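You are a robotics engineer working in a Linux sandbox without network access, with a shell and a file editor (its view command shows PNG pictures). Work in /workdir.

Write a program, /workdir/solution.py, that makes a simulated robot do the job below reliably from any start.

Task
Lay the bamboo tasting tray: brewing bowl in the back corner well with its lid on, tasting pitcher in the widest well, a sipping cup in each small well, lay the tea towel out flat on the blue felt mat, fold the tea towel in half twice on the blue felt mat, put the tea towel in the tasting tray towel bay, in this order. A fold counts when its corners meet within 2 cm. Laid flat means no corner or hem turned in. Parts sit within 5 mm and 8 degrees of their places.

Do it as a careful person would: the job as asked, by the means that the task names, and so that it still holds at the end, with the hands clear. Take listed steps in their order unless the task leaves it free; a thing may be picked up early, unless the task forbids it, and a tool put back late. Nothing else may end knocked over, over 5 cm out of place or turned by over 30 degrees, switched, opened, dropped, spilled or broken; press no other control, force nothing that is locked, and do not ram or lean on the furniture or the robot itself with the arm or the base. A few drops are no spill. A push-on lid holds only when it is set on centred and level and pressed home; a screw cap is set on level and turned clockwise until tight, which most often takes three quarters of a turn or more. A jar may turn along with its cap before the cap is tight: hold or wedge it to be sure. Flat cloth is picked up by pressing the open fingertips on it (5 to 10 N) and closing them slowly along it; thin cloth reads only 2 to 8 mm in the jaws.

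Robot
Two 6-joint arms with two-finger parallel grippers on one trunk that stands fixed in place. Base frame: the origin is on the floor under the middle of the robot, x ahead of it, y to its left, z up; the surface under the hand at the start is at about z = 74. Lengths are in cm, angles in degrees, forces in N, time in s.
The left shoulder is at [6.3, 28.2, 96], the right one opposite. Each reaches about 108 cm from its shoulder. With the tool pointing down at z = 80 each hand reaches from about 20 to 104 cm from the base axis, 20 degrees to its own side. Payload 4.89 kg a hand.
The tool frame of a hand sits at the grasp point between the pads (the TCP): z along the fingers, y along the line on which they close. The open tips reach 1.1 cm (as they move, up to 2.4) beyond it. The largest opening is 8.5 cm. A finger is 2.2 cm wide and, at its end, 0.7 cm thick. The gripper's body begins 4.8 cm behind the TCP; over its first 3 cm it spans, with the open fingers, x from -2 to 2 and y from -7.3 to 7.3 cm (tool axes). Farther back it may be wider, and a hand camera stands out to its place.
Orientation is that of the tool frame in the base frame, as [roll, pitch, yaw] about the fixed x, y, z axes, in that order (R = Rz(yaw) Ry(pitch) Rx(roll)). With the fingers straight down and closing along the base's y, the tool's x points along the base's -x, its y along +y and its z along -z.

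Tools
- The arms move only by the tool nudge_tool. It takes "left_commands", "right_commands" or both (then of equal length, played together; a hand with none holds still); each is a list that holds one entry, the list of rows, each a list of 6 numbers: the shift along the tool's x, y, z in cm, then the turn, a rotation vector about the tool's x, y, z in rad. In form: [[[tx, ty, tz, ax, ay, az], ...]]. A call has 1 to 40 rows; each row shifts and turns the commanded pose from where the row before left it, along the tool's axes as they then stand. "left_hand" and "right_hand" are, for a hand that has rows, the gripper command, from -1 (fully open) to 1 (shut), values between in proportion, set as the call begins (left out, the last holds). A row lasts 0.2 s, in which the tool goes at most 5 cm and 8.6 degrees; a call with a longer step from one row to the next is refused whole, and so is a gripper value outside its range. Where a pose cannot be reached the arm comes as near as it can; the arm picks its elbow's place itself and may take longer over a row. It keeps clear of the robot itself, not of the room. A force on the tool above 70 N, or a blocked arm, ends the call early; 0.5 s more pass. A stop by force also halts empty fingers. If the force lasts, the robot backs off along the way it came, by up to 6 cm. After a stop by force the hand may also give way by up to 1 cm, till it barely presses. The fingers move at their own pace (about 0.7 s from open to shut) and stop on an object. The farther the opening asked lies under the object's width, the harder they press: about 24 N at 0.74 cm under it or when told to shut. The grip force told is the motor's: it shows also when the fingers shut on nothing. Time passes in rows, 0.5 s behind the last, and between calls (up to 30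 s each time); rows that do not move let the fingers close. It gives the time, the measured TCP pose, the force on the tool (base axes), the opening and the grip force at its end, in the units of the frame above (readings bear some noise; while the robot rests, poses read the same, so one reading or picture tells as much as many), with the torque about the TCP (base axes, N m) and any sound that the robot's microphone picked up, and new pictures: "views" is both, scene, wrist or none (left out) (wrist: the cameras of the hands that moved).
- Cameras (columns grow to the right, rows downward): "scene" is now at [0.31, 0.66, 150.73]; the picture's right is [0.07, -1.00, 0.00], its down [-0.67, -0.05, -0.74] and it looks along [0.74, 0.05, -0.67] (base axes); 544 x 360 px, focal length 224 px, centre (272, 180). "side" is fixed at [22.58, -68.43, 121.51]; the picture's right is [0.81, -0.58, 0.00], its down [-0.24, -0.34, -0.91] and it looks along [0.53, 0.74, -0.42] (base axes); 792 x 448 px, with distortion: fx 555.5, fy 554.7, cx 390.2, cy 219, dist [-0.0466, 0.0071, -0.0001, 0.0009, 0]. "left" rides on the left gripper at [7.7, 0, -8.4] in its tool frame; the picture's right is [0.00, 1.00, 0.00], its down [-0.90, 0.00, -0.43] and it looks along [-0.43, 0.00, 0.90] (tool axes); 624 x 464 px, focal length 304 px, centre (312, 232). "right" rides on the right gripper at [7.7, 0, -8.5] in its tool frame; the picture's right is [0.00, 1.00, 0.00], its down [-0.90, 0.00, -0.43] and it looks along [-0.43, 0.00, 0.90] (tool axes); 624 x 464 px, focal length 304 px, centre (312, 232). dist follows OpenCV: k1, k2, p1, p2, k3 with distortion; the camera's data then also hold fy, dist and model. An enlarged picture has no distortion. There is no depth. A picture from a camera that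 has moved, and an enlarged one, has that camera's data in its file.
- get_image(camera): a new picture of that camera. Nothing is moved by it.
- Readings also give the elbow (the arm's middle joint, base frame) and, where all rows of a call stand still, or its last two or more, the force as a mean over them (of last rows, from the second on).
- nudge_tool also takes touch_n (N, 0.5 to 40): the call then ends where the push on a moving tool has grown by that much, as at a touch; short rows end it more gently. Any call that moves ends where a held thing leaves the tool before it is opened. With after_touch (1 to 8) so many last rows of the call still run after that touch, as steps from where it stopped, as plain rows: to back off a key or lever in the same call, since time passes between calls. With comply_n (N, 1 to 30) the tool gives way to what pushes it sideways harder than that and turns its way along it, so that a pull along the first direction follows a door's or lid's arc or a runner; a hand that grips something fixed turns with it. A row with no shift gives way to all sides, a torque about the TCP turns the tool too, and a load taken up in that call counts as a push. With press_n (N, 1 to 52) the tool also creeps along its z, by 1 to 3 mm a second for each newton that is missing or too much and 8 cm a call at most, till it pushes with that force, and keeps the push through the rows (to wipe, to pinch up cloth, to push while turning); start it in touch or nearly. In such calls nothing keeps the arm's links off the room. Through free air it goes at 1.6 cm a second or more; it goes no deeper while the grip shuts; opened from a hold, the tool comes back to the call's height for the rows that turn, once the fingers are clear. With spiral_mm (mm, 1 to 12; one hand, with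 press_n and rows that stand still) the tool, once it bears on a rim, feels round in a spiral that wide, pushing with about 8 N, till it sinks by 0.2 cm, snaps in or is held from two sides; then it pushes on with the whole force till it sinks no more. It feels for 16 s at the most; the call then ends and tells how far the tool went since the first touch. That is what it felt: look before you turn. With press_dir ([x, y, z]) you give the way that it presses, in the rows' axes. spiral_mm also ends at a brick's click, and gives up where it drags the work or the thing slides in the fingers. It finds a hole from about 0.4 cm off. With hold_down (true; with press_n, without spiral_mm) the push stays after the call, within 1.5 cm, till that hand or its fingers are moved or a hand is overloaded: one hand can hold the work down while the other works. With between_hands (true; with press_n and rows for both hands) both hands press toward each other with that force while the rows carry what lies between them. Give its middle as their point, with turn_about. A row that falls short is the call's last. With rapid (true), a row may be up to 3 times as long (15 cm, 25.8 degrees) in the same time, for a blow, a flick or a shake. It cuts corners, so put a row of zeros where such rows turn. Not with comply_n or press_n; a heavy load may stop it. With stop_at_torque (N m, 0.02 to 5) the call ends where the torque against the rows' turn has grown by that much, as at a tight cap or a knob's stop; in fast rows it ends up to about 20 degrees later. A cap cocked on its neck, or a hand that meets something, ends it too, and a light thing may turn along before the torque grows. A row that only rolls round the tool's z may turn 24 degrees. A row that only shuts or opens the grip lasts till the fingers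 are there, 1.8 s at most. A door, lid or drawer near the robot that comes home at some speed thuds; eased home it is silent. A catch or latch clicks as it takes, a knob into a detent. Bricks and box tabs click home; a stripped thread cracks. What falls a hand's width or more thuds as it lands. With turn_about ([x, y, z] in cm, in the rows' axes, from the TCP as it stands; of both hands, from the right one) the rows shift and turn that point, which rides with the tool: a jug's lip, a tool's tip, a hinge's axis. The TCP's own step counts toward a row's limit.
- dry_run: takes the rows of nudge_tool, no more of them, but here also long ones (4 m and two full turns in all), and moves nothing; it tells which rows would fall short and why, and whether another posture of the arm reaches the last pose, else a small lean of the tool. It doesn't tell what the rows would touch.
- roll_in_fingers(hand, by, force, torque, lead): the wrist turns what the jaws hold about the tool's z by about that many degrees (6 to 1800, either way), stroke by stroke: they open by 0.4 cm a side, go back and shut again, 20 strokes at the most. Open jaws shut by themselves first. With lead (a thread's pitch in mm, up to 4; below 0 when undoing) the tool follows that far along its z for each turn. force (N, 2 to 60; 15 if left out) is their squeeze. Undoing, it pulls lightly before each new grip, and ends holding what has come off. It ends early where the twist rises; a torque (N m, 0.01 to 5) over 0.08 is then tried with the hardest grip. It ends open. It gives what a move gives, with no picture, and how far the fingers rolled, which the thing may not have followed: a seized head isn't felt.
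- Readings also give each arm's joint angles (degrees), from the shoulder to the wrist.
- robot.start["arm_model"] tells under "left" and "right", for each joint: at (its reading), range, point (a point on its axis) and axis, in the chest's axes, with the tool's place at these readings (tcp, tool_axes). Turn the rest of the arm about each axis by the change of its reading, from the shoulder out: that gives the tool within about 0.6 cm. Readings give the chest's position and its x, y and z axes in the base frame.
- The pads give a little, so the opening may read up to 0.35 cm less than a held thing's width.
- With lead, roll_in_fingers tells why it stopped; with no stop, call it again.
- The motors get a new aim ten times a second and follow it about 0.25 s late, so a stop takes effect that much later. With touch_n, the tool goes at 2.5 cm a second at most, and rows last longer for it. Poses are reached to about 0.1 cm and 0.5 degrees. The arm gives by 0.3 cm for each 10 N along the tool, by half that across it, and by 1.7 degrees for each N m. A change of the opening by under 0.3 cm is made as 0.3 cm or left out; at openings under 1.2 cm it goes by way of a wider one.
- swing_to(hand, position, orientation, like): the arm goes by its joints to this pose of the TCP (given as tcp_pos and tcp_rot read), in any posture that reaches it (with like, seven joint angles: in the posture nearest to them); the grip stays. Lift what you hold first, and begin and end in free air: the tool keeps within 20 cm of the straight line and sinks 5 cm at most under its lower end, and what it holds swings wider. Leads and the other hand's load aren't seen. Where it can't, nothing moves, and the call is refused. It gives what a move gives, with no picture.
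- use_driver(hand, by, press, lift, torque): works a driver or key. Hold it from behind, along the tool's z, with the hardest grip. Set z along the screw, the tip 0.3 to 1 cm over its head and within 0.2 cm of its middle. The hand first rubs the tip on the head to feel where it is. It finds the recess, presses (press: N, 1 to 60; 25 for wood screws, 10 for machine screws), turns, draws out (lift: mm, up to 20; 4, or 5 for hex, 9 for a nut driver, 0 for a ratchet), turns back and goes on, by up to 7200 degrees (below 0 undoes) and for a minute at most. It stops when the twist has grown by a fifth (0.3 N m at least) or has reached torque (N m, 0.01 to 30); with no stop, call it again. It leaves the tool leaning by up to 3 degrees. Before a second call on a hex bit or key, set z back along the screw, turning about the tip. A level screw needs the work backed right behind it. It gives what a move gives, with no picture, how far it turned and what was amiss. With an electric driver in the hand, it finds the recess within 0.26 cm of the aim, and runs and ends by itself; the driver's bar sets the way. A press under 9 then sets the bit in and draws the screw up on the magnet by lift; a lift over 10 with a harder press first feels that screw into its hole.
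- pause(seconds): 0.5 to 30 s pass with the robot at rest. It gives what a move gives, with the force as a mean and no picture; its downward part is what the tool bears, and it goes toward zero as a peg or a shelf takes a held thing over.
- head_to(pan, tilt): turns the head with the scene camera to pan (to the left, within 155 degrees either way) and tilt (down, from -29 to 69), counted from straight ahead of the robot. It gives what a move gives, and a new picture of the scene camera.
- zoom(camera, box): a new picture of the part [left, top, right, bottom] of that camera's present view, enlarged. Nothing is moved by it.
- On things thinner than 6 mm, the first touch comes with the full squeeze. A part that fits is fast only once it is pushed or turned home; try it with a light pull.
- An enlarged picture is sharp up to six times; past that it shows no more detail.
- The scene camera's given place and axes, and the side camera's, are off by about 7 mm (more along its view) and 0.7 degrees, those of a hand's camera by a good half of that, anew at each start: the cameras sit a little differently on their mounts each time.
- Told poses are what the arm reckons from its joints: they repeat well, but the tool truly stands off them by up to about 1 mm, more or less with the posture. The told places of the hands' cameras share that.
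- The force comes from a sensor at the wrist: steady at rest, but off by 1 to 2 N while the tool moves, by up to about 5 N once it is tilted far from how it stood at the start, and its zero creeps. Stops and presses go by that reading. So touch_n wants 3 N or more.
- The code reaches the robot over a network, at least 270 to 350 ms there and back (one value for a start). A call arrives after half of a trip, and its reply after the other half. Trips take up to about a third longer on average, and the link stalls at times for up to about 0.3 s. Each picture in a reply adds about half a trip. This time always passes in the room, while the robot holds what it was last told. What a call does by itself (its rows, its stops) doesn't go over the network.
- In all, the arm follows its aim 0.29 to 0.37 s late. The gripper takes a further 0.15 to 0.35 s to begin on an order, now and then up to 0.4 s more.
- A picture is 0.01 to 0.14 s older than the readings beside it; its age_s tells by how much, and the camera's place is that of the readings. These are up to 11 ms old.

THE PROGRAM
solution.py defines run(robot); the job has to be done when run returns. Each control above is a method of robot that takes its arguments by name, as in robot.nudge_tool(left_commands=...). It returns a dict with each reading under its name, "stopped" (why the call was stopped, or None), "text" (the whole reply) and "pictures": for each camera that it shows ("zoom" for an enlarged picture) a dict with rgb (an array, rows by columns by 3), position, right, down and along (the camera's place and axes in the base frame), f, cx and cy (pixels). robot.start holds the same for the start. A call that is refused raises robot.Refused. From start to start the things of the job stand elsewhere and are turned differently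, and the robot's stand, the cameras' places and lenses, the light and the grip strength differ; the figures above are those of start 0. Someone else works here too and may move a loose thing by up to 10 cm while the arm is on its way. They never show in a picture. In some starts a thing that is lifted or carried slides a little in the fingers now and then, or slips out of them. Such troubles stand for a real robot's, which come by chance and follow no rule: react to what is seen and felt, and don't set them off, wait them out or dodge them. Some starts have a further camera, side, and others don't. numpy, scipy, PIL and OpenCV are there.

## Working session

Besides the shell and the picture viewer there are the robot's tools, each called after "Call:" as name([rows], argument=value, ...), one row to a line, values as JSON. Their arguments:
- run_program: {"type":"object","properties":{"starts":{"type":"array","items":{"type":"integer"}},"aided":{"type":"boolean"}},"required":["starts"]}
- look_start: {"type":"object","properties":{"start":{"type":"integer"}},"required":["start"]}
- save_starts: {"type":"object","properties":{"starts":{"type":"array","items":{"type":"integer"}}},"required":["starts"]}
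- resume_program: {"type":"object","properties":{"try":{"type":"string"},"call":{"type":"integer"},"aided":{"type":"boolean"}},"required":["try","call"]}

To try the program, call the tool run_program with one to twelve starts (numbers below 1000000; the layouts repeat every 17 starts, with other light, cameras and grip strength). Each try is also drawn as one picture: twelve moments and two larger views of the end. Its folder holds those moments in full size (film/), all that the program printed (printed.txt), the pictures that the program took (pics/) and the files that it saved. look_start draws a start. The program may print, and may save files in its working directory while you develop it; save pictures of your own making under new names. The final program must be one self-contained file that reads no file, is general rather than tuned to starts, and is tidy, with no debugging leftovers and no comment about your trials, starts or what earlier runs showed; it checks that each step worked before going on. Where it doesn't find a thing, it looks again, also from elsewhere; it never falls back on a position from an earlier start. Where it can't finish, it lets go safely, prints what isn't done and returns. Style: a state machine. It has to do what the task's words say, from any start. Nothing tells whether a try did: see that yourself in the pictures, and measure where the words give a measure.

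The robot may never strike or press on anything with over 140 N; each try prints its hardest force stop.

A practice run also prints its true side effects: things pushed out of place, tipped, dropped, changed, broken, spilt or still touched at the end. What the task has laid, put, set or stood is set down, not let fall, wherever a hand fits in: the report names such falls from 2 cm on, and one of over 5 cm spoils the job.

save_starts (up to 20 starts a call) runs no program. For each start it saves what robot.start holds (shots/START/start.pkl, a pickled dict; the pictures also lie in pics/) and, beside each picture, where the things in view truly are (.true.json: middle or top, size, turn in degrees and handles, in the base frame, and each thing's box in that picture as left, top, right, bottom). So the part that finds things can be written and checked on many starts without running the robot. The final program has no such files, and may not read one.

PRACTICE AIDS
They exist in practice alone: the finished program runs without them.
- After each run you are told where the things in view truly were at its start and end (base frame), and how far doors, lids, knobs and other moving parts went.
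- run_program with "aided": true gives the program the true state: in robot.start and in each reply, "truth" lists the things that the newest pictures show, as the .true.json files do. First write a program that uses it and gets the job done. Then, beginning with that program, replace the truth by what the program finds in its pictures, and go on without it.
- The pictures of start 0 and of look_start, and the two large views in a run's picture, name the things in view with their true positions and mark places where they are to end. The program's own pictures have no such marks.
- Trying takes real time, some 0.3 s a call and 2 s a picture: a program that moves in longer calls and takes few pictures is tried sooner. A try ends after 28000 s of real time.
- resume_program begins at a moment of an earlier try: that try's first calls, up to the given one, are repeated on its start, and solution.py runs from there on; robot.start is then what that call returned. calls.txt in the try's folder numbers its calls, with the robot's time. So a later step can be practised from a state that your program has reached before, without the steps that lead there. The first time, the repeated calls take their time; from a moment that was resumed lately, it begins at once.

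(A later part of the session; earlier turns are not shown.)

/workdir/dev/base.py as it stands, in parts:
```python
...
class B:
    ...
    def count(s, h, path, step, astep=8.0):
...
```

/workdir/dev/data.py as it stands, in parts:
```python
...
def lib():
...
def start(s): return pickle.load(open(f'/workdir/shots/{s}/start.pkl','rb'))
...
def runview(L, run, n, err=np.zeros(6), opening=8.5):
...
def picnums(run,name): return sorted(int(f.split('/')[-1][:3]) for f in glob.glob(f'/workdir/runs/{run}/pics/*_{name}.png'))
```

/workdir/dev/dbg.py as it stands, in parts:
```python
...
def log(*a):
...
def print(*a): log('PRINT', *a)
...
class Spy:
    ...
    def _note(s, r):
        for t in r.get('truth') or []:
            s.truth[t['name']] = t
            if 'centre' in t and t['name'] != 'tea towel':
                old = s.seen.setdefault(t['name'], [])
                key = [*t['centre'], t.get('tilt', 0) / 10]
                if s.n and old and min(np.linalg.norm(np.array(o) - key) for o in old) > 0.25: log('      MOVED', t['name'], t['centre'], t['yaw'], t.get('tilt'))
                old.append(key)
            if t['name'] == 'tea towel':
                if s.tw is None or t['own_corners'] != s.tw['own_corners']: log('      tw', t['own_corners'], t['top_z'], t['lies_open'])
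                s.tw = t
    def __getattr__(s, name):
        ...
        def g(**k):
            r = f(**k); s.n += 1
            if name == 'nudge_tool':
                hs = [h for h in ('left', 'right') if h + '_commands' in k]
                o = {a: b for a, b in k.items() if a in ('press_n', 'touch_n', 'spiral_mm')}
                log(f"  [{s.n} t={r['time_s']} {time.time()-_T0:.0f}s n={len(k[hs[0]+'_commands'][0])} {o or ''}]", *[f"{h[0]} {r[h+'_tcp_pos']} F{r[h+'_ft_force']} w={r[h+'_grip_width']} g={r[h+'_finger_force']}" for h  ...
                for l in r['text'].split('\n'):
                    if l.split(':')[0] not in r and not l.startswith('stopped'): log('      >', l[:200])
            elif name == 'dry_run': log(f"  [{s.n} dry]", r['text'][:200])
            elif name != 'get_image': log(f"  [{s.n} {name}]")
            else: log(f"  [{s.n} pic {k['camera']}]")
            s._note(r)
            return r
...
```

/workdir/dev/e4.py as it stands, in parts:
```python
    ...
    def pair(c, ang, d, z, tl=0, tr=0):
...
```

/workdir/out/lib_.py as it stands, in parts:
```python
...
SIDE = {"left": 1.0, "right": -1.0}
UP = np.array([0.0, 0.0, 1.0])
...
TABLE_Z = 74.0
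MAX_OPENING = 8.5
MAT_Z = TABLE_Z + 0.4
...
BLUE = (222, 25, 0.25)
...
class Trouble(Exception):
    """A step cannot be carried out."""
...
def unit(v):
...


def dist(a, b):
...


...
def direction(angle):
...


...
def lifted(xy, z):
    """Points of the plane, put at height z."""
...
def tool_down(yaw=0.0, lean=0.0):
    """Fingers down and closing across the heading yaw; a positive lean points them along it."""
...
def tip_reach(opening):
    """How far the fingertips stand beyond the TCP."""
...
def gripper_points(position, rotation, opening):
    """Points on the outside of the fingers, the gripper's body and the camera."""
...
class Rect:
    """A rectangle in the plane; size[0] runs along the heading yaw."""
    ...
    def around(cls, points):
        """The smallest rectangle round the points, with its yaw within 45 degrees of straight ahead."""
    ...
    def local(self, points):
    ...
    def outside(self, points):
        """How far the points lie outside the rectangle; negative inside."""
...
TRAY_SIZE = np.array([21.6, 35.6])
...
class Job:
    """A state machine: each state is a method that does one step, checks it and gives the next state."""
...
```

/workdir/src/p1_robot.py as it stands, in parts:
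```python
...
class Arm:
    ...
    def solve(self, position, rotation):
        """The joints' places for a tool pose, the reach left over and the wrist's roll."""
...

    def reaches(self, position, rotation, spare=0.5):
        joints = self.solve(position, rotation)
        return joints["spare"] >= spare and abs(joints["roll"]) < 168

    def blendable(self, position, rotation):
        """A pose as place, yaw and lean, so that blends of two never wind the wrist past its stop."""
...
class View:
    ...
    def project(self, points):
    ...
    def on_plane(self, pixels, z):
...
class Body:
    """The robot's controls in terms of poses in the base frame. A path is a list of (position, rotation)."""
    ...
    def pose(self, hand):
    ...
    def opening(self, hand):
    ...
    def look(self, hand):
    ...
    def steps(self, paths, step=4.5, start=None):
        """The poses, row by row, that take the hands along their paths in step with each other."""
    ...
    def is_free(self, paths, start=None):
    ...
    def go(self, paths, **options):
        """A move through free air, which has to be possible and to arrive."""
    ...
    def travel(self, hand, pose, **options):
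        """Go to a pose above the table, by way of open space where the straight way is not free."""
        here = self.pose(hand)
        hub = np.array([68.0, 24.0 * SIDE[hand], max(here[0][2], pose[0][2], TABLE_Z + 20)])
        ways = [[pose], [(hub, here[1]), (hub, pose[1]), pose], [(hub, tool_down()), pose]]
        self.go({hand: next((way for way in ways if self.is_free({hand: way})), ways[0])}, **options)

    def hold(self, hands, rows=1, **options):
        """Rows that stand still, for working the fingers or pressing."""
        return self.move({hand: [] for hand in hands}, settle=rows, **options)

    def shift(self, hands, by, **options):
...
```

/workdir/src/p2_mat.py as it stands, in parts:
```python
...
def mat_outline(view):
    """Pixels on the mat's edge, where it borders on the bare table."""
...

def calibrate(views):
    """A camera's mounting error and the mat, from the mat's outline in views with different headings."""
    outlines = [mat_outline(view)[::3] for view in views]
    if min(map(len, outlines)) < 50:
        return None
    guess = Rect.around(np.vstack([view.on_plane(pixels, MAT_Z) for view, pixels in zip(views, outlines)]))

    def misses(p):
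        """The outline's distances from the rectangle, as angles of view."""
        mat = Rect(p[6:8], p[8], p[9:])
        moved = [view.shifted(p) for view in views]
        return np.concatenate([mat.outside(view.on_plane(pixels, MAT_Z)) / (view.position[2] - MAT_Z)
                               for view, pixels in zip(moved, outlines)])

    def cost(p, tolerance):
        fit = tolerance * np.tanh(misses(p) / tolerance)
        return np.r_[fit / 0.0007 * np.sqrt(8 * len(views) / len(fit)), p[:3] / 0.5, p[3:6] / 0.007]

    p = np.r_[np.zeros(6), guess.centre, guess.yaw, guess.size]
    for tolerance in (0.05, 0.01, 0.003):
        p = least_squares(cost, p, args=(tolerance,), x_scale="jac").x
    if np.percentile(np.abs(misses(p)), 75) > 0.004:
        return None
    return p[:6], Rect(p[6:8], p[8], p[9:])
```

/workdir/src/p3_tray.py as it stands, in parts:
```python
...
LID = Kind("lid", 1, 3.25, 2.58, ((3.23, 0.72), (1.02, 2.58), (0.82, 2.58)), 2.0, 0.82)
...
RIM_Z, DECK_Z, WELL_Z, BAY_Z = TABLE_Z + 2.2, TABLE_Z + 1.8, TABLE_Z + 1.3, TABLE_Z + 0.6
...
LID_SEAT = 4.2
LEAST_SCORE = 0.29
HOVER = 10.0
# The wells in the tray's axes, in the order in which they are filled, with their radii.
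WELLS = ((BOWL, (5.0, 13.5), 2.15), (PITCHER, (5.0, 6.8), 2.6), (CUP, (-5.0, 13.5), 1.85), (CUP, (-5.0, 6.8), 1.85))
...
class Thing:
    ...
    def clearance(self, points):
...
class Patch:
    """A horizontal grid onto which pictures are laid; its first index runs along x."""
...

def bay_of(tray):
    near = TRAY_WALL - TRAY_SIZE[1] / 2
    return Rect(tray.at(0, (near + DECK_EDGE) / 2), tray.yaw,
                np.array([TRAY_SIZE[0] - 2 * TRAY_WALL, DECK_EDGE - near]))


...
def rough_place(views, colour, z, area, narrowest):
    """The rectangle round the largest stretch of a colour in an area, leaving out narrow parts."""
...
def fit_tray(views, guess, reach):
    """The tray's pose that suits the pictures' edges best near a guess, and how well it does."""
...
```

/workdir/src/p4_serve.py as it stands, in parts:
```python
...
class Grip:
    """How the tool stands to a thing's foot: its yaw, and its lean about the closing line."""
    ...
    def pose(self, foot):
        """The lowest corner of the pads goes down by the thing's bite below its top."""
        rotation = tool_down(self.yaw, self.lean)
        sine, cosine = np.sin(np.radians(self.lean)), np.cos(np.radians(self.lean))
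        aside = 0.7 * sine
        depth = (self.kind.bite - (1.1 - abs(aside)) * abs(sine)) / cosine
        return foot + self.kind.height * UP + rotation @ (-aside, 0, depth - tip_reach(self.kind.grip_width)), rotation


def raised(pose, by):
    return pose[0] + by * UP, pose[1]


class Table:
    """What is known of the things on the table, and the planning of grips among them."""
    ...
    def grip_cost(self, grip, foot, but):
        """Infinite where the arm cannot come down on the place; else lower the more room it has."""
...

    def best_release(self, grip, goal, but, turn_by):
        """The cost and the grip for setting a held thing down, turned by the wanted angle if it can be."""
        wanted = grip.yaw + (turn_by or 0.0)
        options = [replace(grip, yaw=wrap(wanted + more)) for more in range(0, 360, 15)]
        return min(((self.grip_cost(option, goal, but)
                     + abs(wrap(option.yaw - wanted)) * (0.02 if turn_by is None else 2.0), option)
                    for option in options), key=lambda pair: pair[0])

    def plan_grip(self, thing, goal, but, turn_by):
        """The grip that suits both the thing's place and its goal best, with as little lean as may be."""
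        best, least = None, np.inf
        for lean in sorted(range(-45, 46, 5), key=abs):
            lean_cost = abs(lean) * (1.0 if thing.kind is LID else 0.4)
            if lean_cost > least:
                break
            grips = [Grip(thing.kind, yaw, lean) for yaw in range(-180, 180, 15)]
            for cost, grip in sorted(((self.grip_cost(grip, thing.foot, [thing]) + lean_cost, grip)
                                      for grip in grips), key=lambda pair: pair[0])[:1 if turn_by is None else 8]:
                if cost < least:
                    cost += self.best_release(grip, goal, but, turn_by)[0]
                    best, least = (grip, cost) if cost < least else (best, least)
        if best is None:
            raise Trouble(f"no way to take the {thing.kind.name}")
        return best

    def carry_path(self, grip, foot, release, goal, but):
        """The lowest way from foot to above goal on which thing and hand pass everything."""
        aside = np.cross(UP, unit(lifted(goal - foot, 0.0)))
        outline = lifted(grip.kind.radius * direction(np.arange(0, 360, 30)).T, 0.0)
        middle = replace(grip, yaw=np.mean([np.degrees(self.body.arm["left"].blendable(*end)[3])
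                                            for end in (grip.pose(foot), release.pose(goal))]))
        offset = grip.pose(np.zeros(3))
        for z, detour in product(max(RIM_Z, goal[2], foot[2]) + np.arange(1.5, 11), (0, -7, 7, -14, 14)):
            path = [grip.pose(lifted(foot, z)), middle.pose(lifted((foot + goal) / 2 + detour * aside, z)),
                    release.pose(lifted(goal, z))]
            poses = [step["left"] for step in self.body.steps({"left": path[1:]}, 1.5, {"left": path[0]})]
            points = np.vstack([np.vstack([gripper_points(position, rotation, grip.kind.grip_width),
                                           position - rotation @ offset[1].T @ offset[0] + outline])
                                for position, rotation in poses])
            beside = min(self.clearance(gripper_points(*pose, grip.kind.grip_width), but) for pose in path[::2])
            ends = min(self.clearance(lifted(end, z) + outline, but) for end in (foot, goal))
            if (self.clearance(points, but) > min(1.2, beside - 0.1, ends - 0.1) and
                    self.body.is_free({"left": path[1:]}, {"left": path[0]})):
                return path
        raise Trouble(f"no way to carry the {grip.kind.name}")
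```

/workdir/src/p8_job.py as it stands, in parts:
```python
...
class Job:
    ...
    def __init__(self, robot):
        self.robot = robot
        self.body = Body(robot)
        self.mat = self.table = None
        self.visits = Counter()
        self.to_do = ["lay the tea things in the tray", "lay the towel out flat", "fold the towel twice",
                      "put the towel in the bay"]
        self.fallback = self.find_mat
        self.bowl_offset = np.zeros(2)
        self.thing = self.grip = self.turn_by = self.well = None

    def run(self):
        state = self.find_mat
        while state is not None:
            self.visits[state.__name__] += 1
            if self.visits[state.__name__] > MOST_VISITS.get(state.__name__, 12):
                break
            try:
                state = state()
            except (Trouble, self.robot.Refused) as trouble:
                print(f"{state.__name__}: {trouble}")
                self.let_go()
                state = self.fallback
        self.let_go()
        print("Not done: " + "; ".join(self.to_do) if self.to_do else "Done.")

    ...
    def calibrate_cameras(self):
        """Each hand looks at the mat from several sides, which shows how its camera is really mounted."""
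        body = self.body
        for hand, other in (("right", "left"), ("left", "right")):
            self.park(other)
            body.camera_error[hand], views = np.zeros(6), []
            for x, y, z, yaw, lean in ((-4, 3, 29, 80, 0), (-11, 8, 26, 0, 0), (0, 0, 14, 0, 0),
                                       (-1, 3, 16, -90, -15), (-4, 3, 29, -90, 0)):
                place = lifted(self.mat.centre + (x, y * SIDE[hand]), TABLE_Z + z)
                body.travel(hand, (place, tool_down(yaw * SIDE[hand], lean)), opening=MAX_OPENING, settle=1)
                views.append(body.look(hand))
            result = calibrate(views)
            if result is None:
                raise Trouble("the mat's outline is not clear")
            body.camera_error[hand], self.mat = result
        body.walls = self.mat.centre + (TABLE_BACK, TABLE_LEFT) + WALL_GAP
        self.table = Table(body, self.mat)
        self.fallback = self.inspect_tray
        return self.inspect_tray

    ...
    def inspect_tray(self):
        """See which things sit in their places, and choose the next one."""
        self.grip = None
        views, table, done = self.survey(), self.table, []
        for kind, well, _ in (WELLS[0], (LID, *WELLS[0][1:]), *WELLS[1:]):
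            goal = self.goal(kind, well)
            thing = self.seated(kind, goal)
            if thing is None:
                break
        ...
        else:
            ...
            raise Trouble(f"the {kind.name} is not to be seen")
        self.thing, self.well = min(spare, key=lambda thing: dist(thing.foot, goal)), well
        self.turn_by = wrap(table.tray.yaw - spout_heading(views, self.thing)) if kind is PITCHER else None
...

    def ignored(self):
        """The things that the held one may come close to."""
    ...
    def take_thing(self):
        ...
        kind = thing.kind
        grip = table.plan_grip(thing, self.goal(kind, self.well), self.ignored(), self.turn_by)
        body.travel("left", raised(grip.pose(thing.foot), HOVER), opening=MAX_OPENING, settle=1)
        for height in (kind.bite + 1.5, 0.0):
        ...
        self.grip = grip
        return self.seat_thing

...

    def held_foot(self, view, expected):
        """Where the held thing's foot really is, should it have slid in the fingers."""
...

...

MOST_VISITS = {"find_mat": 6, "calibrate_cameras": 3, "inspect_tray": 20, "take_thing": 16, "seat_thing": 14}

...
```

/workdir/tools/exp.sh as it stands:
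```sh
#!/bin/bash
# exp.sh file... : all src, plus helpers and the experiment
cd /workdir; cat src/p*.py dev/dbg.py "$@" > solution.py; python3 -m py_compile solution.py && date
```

```bash
cd /workdir; cat > tools/sub.py <<'EOF'
def sub(f,a,b):
    f='/workdir/'+f; s=open(f).read(); assert s.count(a)==1,(f,a[:60],s.count(a)); open(f,'w').write(s.replace(a,b))
def between(f,a,b,new):
    """replace from the start of a up to (not including) b"""
    f='/workdir/'+f; s=open(f).read(); assert s.count(a)==1,(f,a[:60],s.count(a)); i=s.index(a); j=s.index(b,i+len(a)) if b else len(s); open(f,'w').write(s[:i]+new+s[j:])
EOF
python3 - <<'EOF'
import sys; sys.path.insert(0,'/workdir/tools')
from sub import *
sub('src/p1_robot.py','''    def reaches(self, position, rotation, spare=0.5):
        joints = self.solve(position, rotation)
        return joints["spare"] >= spare and abs(joints["roll"]) < 168
''','''    def reaches(self, position, rotation):
        joints = self.solve(position, rotation)
        return joints["spare"] > 0.3 and abs(joints["roll"]) < 171
''')
between('src/p1_robot.py','''        here = self.pose(hand)
        hub =''','''    def hold(''','''        here, base = self.pose(hand), self.arm[hand].base
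        z = max(here[0][2], pose[0][2], TABLE_Z + 20)
        ways = [[pose]]
        for hub in (lifted(base[:2] + 72 * unit((pose[0] - base)[:2]), z), np.array([68.0, 24.0 * SIDE[hand], z])):
            ways += [[(hub, here[1]), (hub, pose[1]), pose], [(hub, tool_down()), (hub, pose[1]), pose]]
        self.go({hand: next((way for way in ways if self.is_free({hand: way})), ways[0])}, **options)

''')
sub('src/p2_mat.py','''def calibrate(views):
    """A camera's mounting error and the mat, from the mat's outline in views with different headings."""
    outlines = [mat_outline(view)[::3] for view in views]
    if min(map(len, outlines)) < 50:
        return None
    guess = Rect.around(np.vstack([view.on_plane(pixels, MAT_Z) for view, pixels in zip(views, outlines)]))
''','''def calibrate(views, near):
    """A camera's mounting error and the mat, from the mat's outline in views with different headings."""
    outlines = [mat_outline(view)[::3] for view in views]
    guess = rough_place(views, BLUE, MAT_Z, Rect(near, 0.0, np.full(2, 60.0)), 7.0)
    if guess is None or min(map(len, outlines)) < 50:
        return None
''')
sub('src/p2_mat.py','for tolerance in (0.05, 0.01, 0.003):','for tolerance in (0.03, 0.01, 0.003):')
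sub('src/p2_mat.py','np.abs(misses(p)), 75) > 0.004','np.abs(misses(p)), 60) > 0.003')
sub('src/p8_job.py','calibrate(views)','calibrate(views, self.mat.centre)')

between('src/p4_serve.py','    def plan_grip(','    def carry_path(','''    def plan_grip(self, thing, goal, but, turn_by, yaw_step=15, most_lean=45):
        """The grip that suits both the thing's place and its goal best, with as little lean as may be."""
        best, least = None, np.inf
        for lean in sorted(range(-most_lean, 46, 5), key=abs):
            lean_cost = abs(lean) * (1.0 if thing.kind is LID else 0.4)
            if lean_cost > least:
                break
            grips = [Grip(thing.kind, yaw, lean) for yaw in range(-180, 180, yaw_step)]
            for cost, grip in sorted(((self.grip_cost(grip, thing.foot, [thing]) + lean_cost, grip)
                                      for grip in grips), key=lambda pair: pair[0])[:1 if turn_by is None else 8]:
                if cost < least:
                    cost += self.best_release(grip, goal, but, turn_by)[0]
                    best, least = (grip, cost) if cost < least else (best, least)
        return best

    def free_spot(self, thing):
        """The nearest level place for the thing that has room all round and lies within easy reach."""
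        spots = Patch(self.mat.centre + (0, 20), 26.0, 1.0).points.reshape(-1, 2)
        good = ((np.abs(self.mat.outside(spots)) > 4) & (self.tray.outside(spots) > 7)
                & (spots[:, 0] > self.mat.centre[0] - 10) & (spots[:, 1] < self.mat.centre[1] + 45)
                & (np.linalg.norm(spots - self.body.arm["left"].base[:2], axis=1) < 93))
        for other in self.things:
            good &= np.linalg.norm(spots - other.foot[:2], axis=1) > 9
        spot = min(spots[good], key=lambda spot: dist(spot, thing.foot[:2]))
        return lifted(spot, MAT_Z if self.mat.outside(spot) < 0 else TABLE_Z)

''')
between('src/p4_serve.py','''        """The lowest way from foot''','''        raise Trouble(f"no way to carry''','''        """The lowest way from foot to above goal that is clear even if the thing slides down the fingers."""
        aside = np.cross(UP, unit(lifted(goal - foot, 0.0)))
        outline = lifted(grip.kind.radius * direction(np.arange(0, 360, 30)).T, 0.9 - grip.kind.bite)
        middle = replace(grip, yaw=np.mean([np.degrees(self.body.arm["left"].blendable(*end)[3])
                                            for end in (grip.pose(foot), release.pose(goal))]))
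        offset = grip.pose(np.zeros(3))
        lowest = max(RIM_Z + 0.2 + grip.kind.bite, goal[2] + 1.5, foot[2] + 1.5)
        for z, detour in product(lowest + np.arange(10), (0, -7, 7, -14, 14)):
            path = [grip.pose(lifted(foot, z)), middle.pose(lifted((foot + goal) / 2 + detour * aside, z)),
                    release.pose(lifted(goal, z))]
            poses = [step["left"] for step in self.body.steps({"left": path[1:]}, 1.5, {"left": path[0]})]
            points = np.vstack([np.vstack([gripper_points(position, rotation, grip.kind.grip_width),
                                           position - rotation @ offset[1].T @ offset[0] + outline])
                                for position, rotation in poses])
            beside = min(self.clearance(gripper_points(*pose, grip.kind.grip_width), but) for pose in path[::2])
            ends = min(self.clearance(lifted(end, z) + outline, but) for end in (foot, goal))
            if (self.clearance(points, but) > min(1.2, beside - 0.1, ends - 0.1) and
                    self.body.is_free({"left": path[1:]}, {"left": path[0]})):
                return path
''')
sub('src/p3_tray.py','''def bay_of(tray):''','''def sameness(before, after, thing):
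    """How alike a held thing looks in two pictures of the hand's camera; it falls if the thing slides."""
    rim = before.project(lifted(thing.foot[:2] + thing.kind.radius * direction(np.arange(0, 360, 15)).T, thing.top))
    inside = cv2.fillConvexPoly(np.zeros(before.clear.shape), cv2.convexHull(rim.astype(np.int32)), 1.0) * before.clear
    details = [np.tanh(cv2.Laplacian(cv2.GaussianBlur(np.log(view.rgb.mean(-1) + 0.05), (0, 0), 2.0), -1) / 0.005)
               for view in (before, after)]
    return np.corrcoef(*(detail[inside > 0] for detail in details))[0, 1]


def bay_of(tray):''')
sub('src/p8_job.py','''        grip = table.plan_grip(thing, self.goal(kind, self.well), self.ignored(), self.turn_by)
''','''        grip = table.plan_grip(thing, self.target, self.ignored(), self.turn_by)
        if grip is None:
            self.target, self.turn_by = table.free_spot(thing), None
            grip = table.plan_grip(thing, self.target, self.ignored(), None, yaw_step=3, most_lean=65)
        if grip is None:
            raise Trouble(f"no way to take the {kind.name}")
''')
sub('src/p8_job.py','self.thing, self.well = min(spare, key=lambda thing: dist(thing.foot, goal)), well','self.thing, self.target = min(spare, key=lambda thing: dist(thing.foot, goal)), goal')
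sub('src/p8_job.py','self.turn_by = self.well = None','self.turn_by = self.target = None')
sub('src/p8_job.py','return self.seat_thing','return self.carry_thing')
between('src/p8_job.py','    def held_foot(','''

MOST_VISITS''','''    def carry_thing(self):
        """Lift the thing and carry it low to its place; it goes back if it slides or the tray has moved."""
        body, table, grip, thing = self.body, self.table, self.grip, self.thing
        foot = body.position("left") - grip.pose(np.zeros(3))[0]
        cost, release = table.best_release(grip, self.target, self.ignored(), self.turn_by)
        if cost == np.inf:
            raise Trouble(f"no room to set the {thing.kind.name} down")
        path = table.carry_path(grip, foot, release, self.target, self.ignored())
        gripped = body.look("left")
        body.go({"left": path[:1]}, step=1.2, settle=2)
        if sameness(gripped, body.look("left"), thing) < LEAST_SAMENESS:
            print(f"The {thing.kind.name} has slid in the fingers.")
            self.target = foot
            return self.set_thing_down
        body.go({"left": path[1:]}, step=2.5, settle=1)
        if body.opening("left") < thing.kind.grip_width - 0.8:
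            raise Trouble(f"the {thing.kind.name} has left the fingers")
        if table.tray.outside(self.target) < 0 and fit_tray([body.look("left")], table.tray, 0.45)[1] < 0.2:
            print("The tray is no longer where it was.")
            body.go({"left": path[-2::-1]}, step=2.5)
            self.target = foot
        else:
            self.grip = release
        return self.set_thing_down

    def set_thing_down(self):
        """Lower the thing till it touches; if it meets the edge of its seat, feel round for the lowest spot."""
        body = self.body
        position, rotation = self.grip.pose(self.target)

        def height_at(offset, rise):
            z = body.position("left")[2] + rise
            body.go({"left": [raised(body.pose("left"), rise), (lifted(position[:2] + offset, z), rotation)]},
                    step=0.5, settle=1)
            body.shift(["left"], (position[2] - 1.3 - z) * UP, step=0.13, touch_n=3.5)
            return body.position("left")[2] - position[2]

        offsets = [np.zeros(2), *(0.35 * direction(np.arange(0, 360, 60)).T)]
        heights = [height_at(offsets[0], 0.0)]
        if self.table.tray.outside(self.target) < 0:
            while heights[-1] > max(0.27, heights[0] - 0.25) and len(heights) < len(offsets):
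                heights.append(height_at(offsets[len(heights)], 0.9))
            if heights[-1] > max(0.27, heights[0] - 0.25):
                height_at(offsets[0], 0.9)
        body.hold(["left"], opening=self.grip.opening)
        body.shift(["left"], (HOVER - 2) * UP, step=2.0)
        body.hold(["left"], opening=MAX_OPENING)
        return self.inspect_tray
''')
sub('src/p8_job.py','"seat_thing": 14','"carry_thing": 14,\n               "set_thing_down": 14')
sub('src/p3_tray.py','LEAST_SCORE = 0.29\n','LEAST_SCORE = 0.29\nLEAST_SAMENESS = 0.4\n')
EOF
cat > /tmp/t3.py <<'EOF'
import sys,time; sys.path.insert(0,'/workdir/dev')
from data import *
L=lib()
class R: start=start(0)
b=L.Body(R); b.walls=np.array([115.2,59.7]); 
b.state=dict(b.state); b.state['right_tcp_pos']=[64,-39.5,102]
b.state['left_tcp_pos']=[80,2.5,97]; b.state['left_tcp_rot']=list(L.Rotation.from_matrix(L.tool_down(-110,-25)).as_euler('xyz',degrees=True))
b.move=lambda paths,**k: print('   way',len(paths['left']))
mat=L.Rect(np.array([81,-5.5]),0.,np.array([36.,35.]))
T=L.Table(b,mat); T.tray=L.Rect(np.array([73.4,36.6]),1.,L.TRAY_SIZE)
at=lambda k,w,z=L.WELL_Z: L.Thing(k,L.lifted(T.tray.at(*w),z))
seated=[at(L.BOWL,(5,13.5)),at(L.LID,(5,13.5),79.5),at(L.PITCHER,(5,6.8)),at(L.CUP,(-5,13.5))]
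goal=L.lifted(T.tray.at(-5,6.8),L.WELL_Z)
for xy in [(104.7,1.4),(102,1),(106,5),(107,5),(108,12),(110,18),(110,25)]:
    cup=L.Thing(L.CUP,L.lifted(xy,74.)); T.things=seated+[cup]; t=time.time()
    g=T.plan_grip(cup,goal,[cup],None); tg=goal
    if g is None: tg=T.free_spot(cup); g=T.plan_grip(cup,tg,[cup],None,3,65)
    print(xy,round(L.dist(xy,(6,42)),1),g and (g.yaw,g.lean),tg,round(time.time()-t,1))
    if g:
        j=b.arm['left'].solve(*g.pose(cup.foot)); print('  ',j['spare'],j['roll'])
        try:
            b.travel('left',L.raised(g.pose(cup.foot),10)); r=T.best_release(g,tg,[cup],None)[1]; print('  ',r.yaw,[p[0] for p in T.carry_path(g,cup.foot,r,tg,[cup])])
        except L.Trouble as e: print('  ',e)
for run in ['014_start50','014_start40','014_start46','014_start42']:
  for h in('left','right'):
    ns=picnums(run,h); r=L.calibrate([runview(L,run,n) for n in ns[1:6]],np.array([81,-5.5])); print(run,h,r and (r[0].round(3),r[1]))
EOF
python3 /tmp/t3.py; grep -h CAL runs/014_start{50,40,46,42}/log.txt | sed 's/np.float64//g'
```

```text
(104.7, 1.4) 106.7 None [91.   4.5 74.4] 1.2
(102, 1) 104.4 (-45, 40) [68.28208516 43.31170229 75.3       ] 0.4
   0.4779061242735594 27.396148907074767
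   way 3
   60.0 [array([102.05000886,   0.94999114,  81.46571537]), array([85.21116074, 22.16508238, 81.46571537]), array([68.31744676, 43.37295038, 81.46571537])]
(106, 5) 106.6 None [92.   7.5 74.4] 0.7
(107, 5) 107.6 None [92.   7.5 74.4] 0.7
(108, 12) 106.3 (156, -50) [95.  16.5 74. ] 0.7
   0.3849372121127317 -168.2607280719848
   way 3
   no way to carry the sipping cup
(110, 18) 106.7 None [96.  19.5 74. ] 0.7
(110, 25) 105.4 (-15, 45) [68.28208516 43.31170229 75.3       ] 0.2
   0.9434692011758159 11.104202609145043
   way 3
   60.0 [array([110.13262086,  24.96446435,  81.41270078]), array([86.45440835, 27.79868829, 81.41270078]), array([68.35073477, 43.43060691, 81.41270078])]
014_start50 left (array([-0.275,  0.165,  0.243, -0.003, -0.007,  0.001]), Rect(centre=array([80.94344701, -5.6359856 ]), yaw=np.float64(0.02016121681768125), size=array([35.96058388, 34.98135909])))
014_start50 right (array([-0.329, -0.163, -0.128, -0.009, -0.003,  0.004]), Rect(centre=array([81.02047261, -5.53696004]), yaw=np.float64(-0.1856726187741347), size=array([36.04894619, 35.07522234])))
014_start40 left (array([-0.347, -0.021,  0.173,  0.001, -0.001,  0.004]), Rect(centre=array([80.99849339, -5.49302366]), yaw=np.float64(-0.01858944214022939), size=array([36.02034398, 34.99557903])))
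014_start40 right (array([ 0.156, -0.208,  0.6  ,  0.003, -0.003,  0.003]), Rect(centre=array([80.93355808, -5.54049683]), yaw=np.float64(0.012113436491617408), size=array([35.90357857, 34.87472721])))
014_start46 left (array([-0.13 ,  0.135, -0.048, -0.004,  0.003, -0.002]), Rect(centre=array([81.16145614, -5.36031308]), yaw=np.float64(-0.0719497753156309), size=array([36.00790112, 34.99721357])))
014_start46 right (array([-0.229, -0.375,  0.23 ,  0.004, -0.005, -0.001]), Rect(centre=array([81.09414216, -5.4639914 ]), yaw=np.float64(-0.20966236651090525), size=array([35.93724382, 34.94276546])))
014_start42 left (array([-0.124, -0.234,  0.004, -0.001, -0.001,  0.001]), Rect(centre=array([80.91742807, -5.4815595 ]), yaw=np.float64(0.023513453846776285), size=array([35.87700714, 34.89373116])))
014_start42 right (array([-0.166,  0.346, -0.643,  0.003,  0.003,  0.003]), Rect(centre=array([80.89864617, -5.4319746 ]), yaw=np.float64(0.039318428626933244), size=array([35.95576116, 34.96520925])))
CAL {'left': [(-0.24366), (0.17047), (0.23864), (-0.003), (-0.00846), (0.00342)], 'right': [(-0.29211), (-0.13603), (-0.11966), (-0.009), (-0.00282), (0.0013)]} Rect(centre=array([80.95, -5.63]), yaw=(-0.1016695673515613), size=array([35.98, 34.97]))
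CAL {'left': [(-0.34575), (-0.02141), (0.17229), (0.00095), (-0.00149), (0.00379)], 'right': [(0.15672), (-0.20747), (0.60081), (0.00308), (-0.00287), (0.003)]} Rect(centre=array([81.  , -5.49]), yaw=(-0.02011872245400394), size=array([36.02, 35.  ]))
CAL {'left': [(-0.12781), (0.13541), (-0.04987), (-0.00444), (0.00327), (-0.00224)], 'right': [(-0.22973), (-0.37259), (0.2316), (0.00367), (-0.00482), (-0.00116)]} Rect(centre=array([81.16, -5.36]), yaw=(-0.07515920936220279), size=array([36.01, 35.  ]))
CAL {'left': [(-0.12681), (-0.23337), (0.00626), (-0.00108), (-0.00074), (0.00115)], 'right': [(-0.16691), (0.3478), (-0.64475), (0.00316), (0.00321), (0.00323)]} Rect(centre=array([80.92, -5.48]), yaw=(0.019249063239878277), size=array([35.87, 34.89]))
```

```bash
cd /workdir; python3 - <<'EOF'
import sys; sys.path.insert(0,'/workdir/tools')
from sub import *
between('src/p4_serve.py','''        """The lowest corner of the pads''','''

def raised(''','''        """The pads' lowest corner goes the thing's bite below its top; a steep lean stops short, to reach far."""
        rotation = tool_down(self.yaw, self.lean)
        sine, cosine = np.sin(np.radians(self.lean)), np.cos(np.radians(self.lean))
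        aside = 0.7 * sine
        depth = (self.kind.bite - (1.1 - abs(aside)) * abs(sine)) / cosine
        short = 0.09 * (self.kind.bite - 0.8) * max(abs(self.lean) - 30, 0) * unit(lifted(rotation[:, 2], 0.0))
        top = foot + self.kind.height * UP - short
        return top + rotation @ (-aside, 0, depth - tip_reach(self.kind.grip_width)), rotation
''')
sub('src/p4_serve.py','turn_by, yaw_step=15, most_lean=45):','turn_by):')
sub('src/p4_serve.py','range(-most_lean, 46, 5)','range(-45, 46, 5)')
sub('src/p4_serve.py','range(-180, 180, yaw_step)','range(-180, 180, 15 if lean < 45 else 5)')
sub('src/p8_job.py','None, yaw_step=3, most_lean=65)','None)')
EOF
cat > /tmp/t3.py <<'EOF'
import sys,time; sys.path.insert(0,'/workdir/dev')
from data import *
L=lib()
class R: start=start(0)
b=L.Body(R); b.walls=np.array([115.2,59.7]); 
b.state=dict(b.state); b.state['right_tcp_pos']=[64,-39.5,102]
b.state['left_tcp_pos']=[80,2.5,97]; b.state['left_tcp_rot']=list(L.Rotation.from_matrix(L.tool_down(-110,-25)).as_euler('xyz',degrees=True))
b.move=lambda paths,**k: None
mat=L.Rect(np.array([81,-5.5]),0.,np.array([36.,35.]))
T=L.Table(b,mat); T.tray=L.Rect(np.array([73.4,36.6]),1.,L.TRAY_SIZE)
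at=lambda k,w,z=L.WELL_Z: L.Thing(k,L.lifted(T.tray.at(*w),z))
seated=[at(L.BOWL,(5,13.5)),at(L.LID,(5,13.5),79.5),at(L.PITCHER,(5,6.8)),at(L.CUP,(-5,13.5)),at(L.CUP,(-5,6.8))]
for k,(xs,ys) in {0:(range(88,111,4),range(54,35,-3)),1:(range(88,111,4),range(52,25,-5)),2:(range(88,111,4),range(40,14,-8)),4:(range(88,111,3),range(26,-5,-5))}.items():
  kind=seated[k].kind; goal=seated[k].foot; print(kind.name,list(xs))
  for y in ys:
    row=[]
    for x in xs:
        th=L.Thing(kind,np.array([x,y,74.4 if mat.outside(np.array([x,y]))<0 else 74.])); T.things=seated[:k]+[th]; but=[th]+([seated[0]] if k==1 else []); tb=20. if k==2 else None
        g=T.plan_grip(th,goal,but,tb); tg=goal; c=' '
        if g is None: tg=T.free_spot(th); tb=None; g=T.plan_grip(th,tg,but,None); c='r'
        if g:
            try:
                b.travel('left',L.raised(g.pose(th.foot),10)); r=T.best_release(g,tg,but,tb)[1]; p=T.carry_path(g,th.foot,r,tg,but)
                row.append(f'{c}{g.lean:3d}/{p[0][0][2]-g.pose(th.foot)[0][2]:.1f}')
            except L.Trouble as e: row.append(str(e)[:8])
        else: row.append('   --   ')
    print(y,*row,flush=True)
EOF
time python3 /tmp/t3.py
```

```text
brewing bowl [88, 92, 96, 100, 104, 108]
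54  -40/4.4  -40/4.4  -40/4.4  -40/4.4  -45/4.4    --   
51  -35/4.4  -35/4.4  -35/4.4  -35/4.4  -35/4.4  -45/4.4
48  -30/4.4  -30/4.4  -30/4.4  -30/4.4  -35/4.4  -45/4.4
45  -30/4.4  -30/4.4  -30/4.4  -30/4.4  -30/4.4  -35/4.4
42  -30/4.4  -30/4.4  -30/4.4  -30/4.4  -30/4.4  -35/4.4
39  -30/4.4  -30/4.4  -30/4.4  -30/4.4  -30/4.4  -35/4.4
36  -30/4.4  -30/4.4  -30/4.4  -30/4.4  -30/4.4   30/4.4
lid [88, 92, 96, 100, 104, 108]
52  -30/7.0  -30/7.0  -30/7.0  -35/7.0  -40/7.0  -45/7.0
47  -25/7.0  -25/7.0  -25/7.0  -25/7.0  -30/7.0  -40/7.0
42  -25/7.0  -25/7.0  -25/7.0  -25/7.0  -25/7.0   30/7.0
37  -25/7.0  -25/7.0  -25/7.0  -25/7.0  -25/7.0  -30/7.0
32  -25/7.0  -25/7.0  -25/7.0  -25/7.0  -25/7.0   30/7.0
27  -25/7.0  -25/7.0  -25/7.0  -25/7.0  -25/7.0   30/7.0
tasting pitcher [88, 92, 96, 100, 104, 108]
40  -15/4.6  -15/4.6  -15/4.6  -15/4.6  -40/4.6  -45/4.6
32  -15/4.6  -15/4.6  -10/4.6  -15/4.6  -40/4.6  -45/4.6
24  -15/4.6  -15/4.6  -10/4.6  -40/4.6  -45/4.6  -45/4.6
16  -15/4.6  -10/4.6  -15/4.6  -40/4.6  -45/4.6   40/4.6
sipping cup [88, 91, 94, 97, 100, 103, 106, 109]
26  -10/4.1  -10/4.1  -10/4.1  -10/4.1  -15/4.1  -20/4.1  -30/4.1   35/4.1
21  -10/4.1  -10/4.1  -10/4.1  -10/4.1  -15/4.1   20/4.1   30/4.1   40/4.1
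16  -10/4.1  -10/4.1  -10/4.1  -10/4.1  -20/4.1   25/4.1   35/4.1   45/4.1
11  -10/3.7  -10/3.7  -10/3.7  -15/3.7   20/4.1  -30/4.1   40/4.1    --   
6  -10/3.7  -10/3.7   10/3.7  -20/3.7   25/4.1   35/4.1   45/4.1    --   
1  -10/3.7   10/3.7   15/3.7  -25/3.7   30/4.1   40/4.1    --       --   
-4   10/3.7   15/3.7   25/3.7   30/3.7   35/4.1    --       --       --   
real	1m42.110s
user	1m42.179s
sys	0m0.084s
```

```bash
cd /workdir; python3 - <<'EOF'
import sys; sys.path.insert(0,'/workdir/tools')
from sub import *
between('src/p4_serve.py','''        aside = np.cross(UP''','''        raise Trouble(f"no way to carry''','''        along = lifted(goal - foot, 0.0)
        share = max(0.5, 1 - 9 / max(np.linalg.norm(along), 1))
        yaws = [np.degrees(self.body.arm["left"].blendable(*end)[3]) for end in (grip.pose(foot), release.pose(goal))]
        between = replace(grip, yaw=np.interp(share, (0, 1), yaws))
        outline = lifted(grip.kind.radius * direction(np.arange(0, 360, 30)).T, 0.9 - grip.kind.bite)
        offset = grip.pose(np.zeros(3))
        lowest = max(RIM_Z + 0.2 + grip.kind.bite, foot[2] + 1.5)
        for low, detour in product(lowest + np.arange(10), (0, -7, 7, -14, 14)):
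            via, high = foot + share * along + detour * np.cross(UP, unit(along)), max(low, goal[2] + 1.5)
            path = [grip.pose(lifted(foot, low)), *(between.pose(lifted(via, z)) for z in sorted({low, high})),
                    release.pose(lifted(goal, high))]
            poses = [step["left"] for step in self.body.steps({"left": path[1:]}, 1.5, {"left": path[0]})]
            points = np.vstack([np.vstack([gripper_points(position, rotation, grip.kind.grip_width),
                                           position - rotation @ offset[1].T @ offset[0] + outline])
                                for position, rotation in poses])
            at_ends = [self.clearance(np.vstack([gripper_points(*pose, grip.kind.grip_width), place + outline]), but)
                       for pose, place in ((path[0], lifted(foot, low)), (path[-1], lifted(goal, high)))]
            if (self.clearance(points, but) > max(min(1.2, min(at_ends) - 0.1), 0.1)
                    and self.body.is_free({"left": path[1:]}, {"left": path[0]})):
                return path
''')
sub('dev/dbg.py',"if s.n and old and min","if s.n and old and 'shirt' not in t['name'] and min")
EOF
cat > dev/e8.py <<'EOF'
_sm=sameness
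def sameness(a,b,t):
    r=_sm(a,b,t); log('SAME',t.kind.name,round(r,2)); return r
_ft=fit_tray
def fit_tray(views,g,reach):
    r=_ft(views,g,reach)
    if len(views)==1: log('TRAYCHECK',round(r[1],2))
    return r
Job.after_tray=lambda self: None
MOST_VISITS['inspect_tray']=10
_sv=Job.survey
def survey(self):
    t=time.process_time(); v=_sv(self); log('SURVEY',round(time.process_time()-t,1),self.table.tray.centre,round(self.table.tray.yaw,1),*[f"| {q.kind.name[-4:]} {self.table.tray.local(q.foot) if q.foot[2]>75 else q.foot} {q.score:.2f}" for q in self.table.things]); return v
Job.survey=survey
def run(robot):
    r=Spy(robot); j=Job(r); j.run(); log('CAL',{h:e.round(5).tolist() for h,e in j.body.camera_error.items()},j.mat)
    r.head_to(pan=20,tilt=45); T=r.last['truth']; tr=next(t for t in T if t['name']=='bamboo tasting tray'); R=Rect(np.array(tr['centre'][:2]),tr['yaw']+90,TRAY_SIZE)
    log('END',*[f"| {t['name'][-4:]} {R.local(t['centre']).round(1)} {t['centre'][2]} t{t['tilt']}" for t in T if any(k in t['name'] for k in('bowl','cup','pitcher'))])
EOF
python3 - <<'EOF'
import sys; sys.path.insert(0,'/workdir/tools')
from sub import *
sub('dev/dbg.py',"r = f(**k); s.n += 1","r = f(**k); s.n += 1; s.last = r")
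EOF
sed -i 's/for k,(xs,ys) in {.*}.items():/for k,(xs,ys) in {0:([92,100],[50,40]),1:([90,98],[45,30]),2:([90,96],[30,22]),4:([90,104.7],[20,1.4])}.items():/' /tmp/t3.py; python3 /tmp/t3.py; tools/exp.sh dev/e8.py
```

```text
brewing bowl [92, 100]
50  -30/4.4  -30/4.4
40  -30/4.4  -30/4.4
lid [90, 98]
45  -25/3.2  -25/3.2
30  -25/3.2  -25/3.2
tasting pitcher [90, 96]
30  -15/4.6  -10/4.6
22  -15/4.6  -15/4.6
sipping cup [90, 104.7]
20  -10/4.1   25/4.1
1.4  -10/3.7   45/4.1
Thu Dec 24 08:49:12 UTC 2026
```

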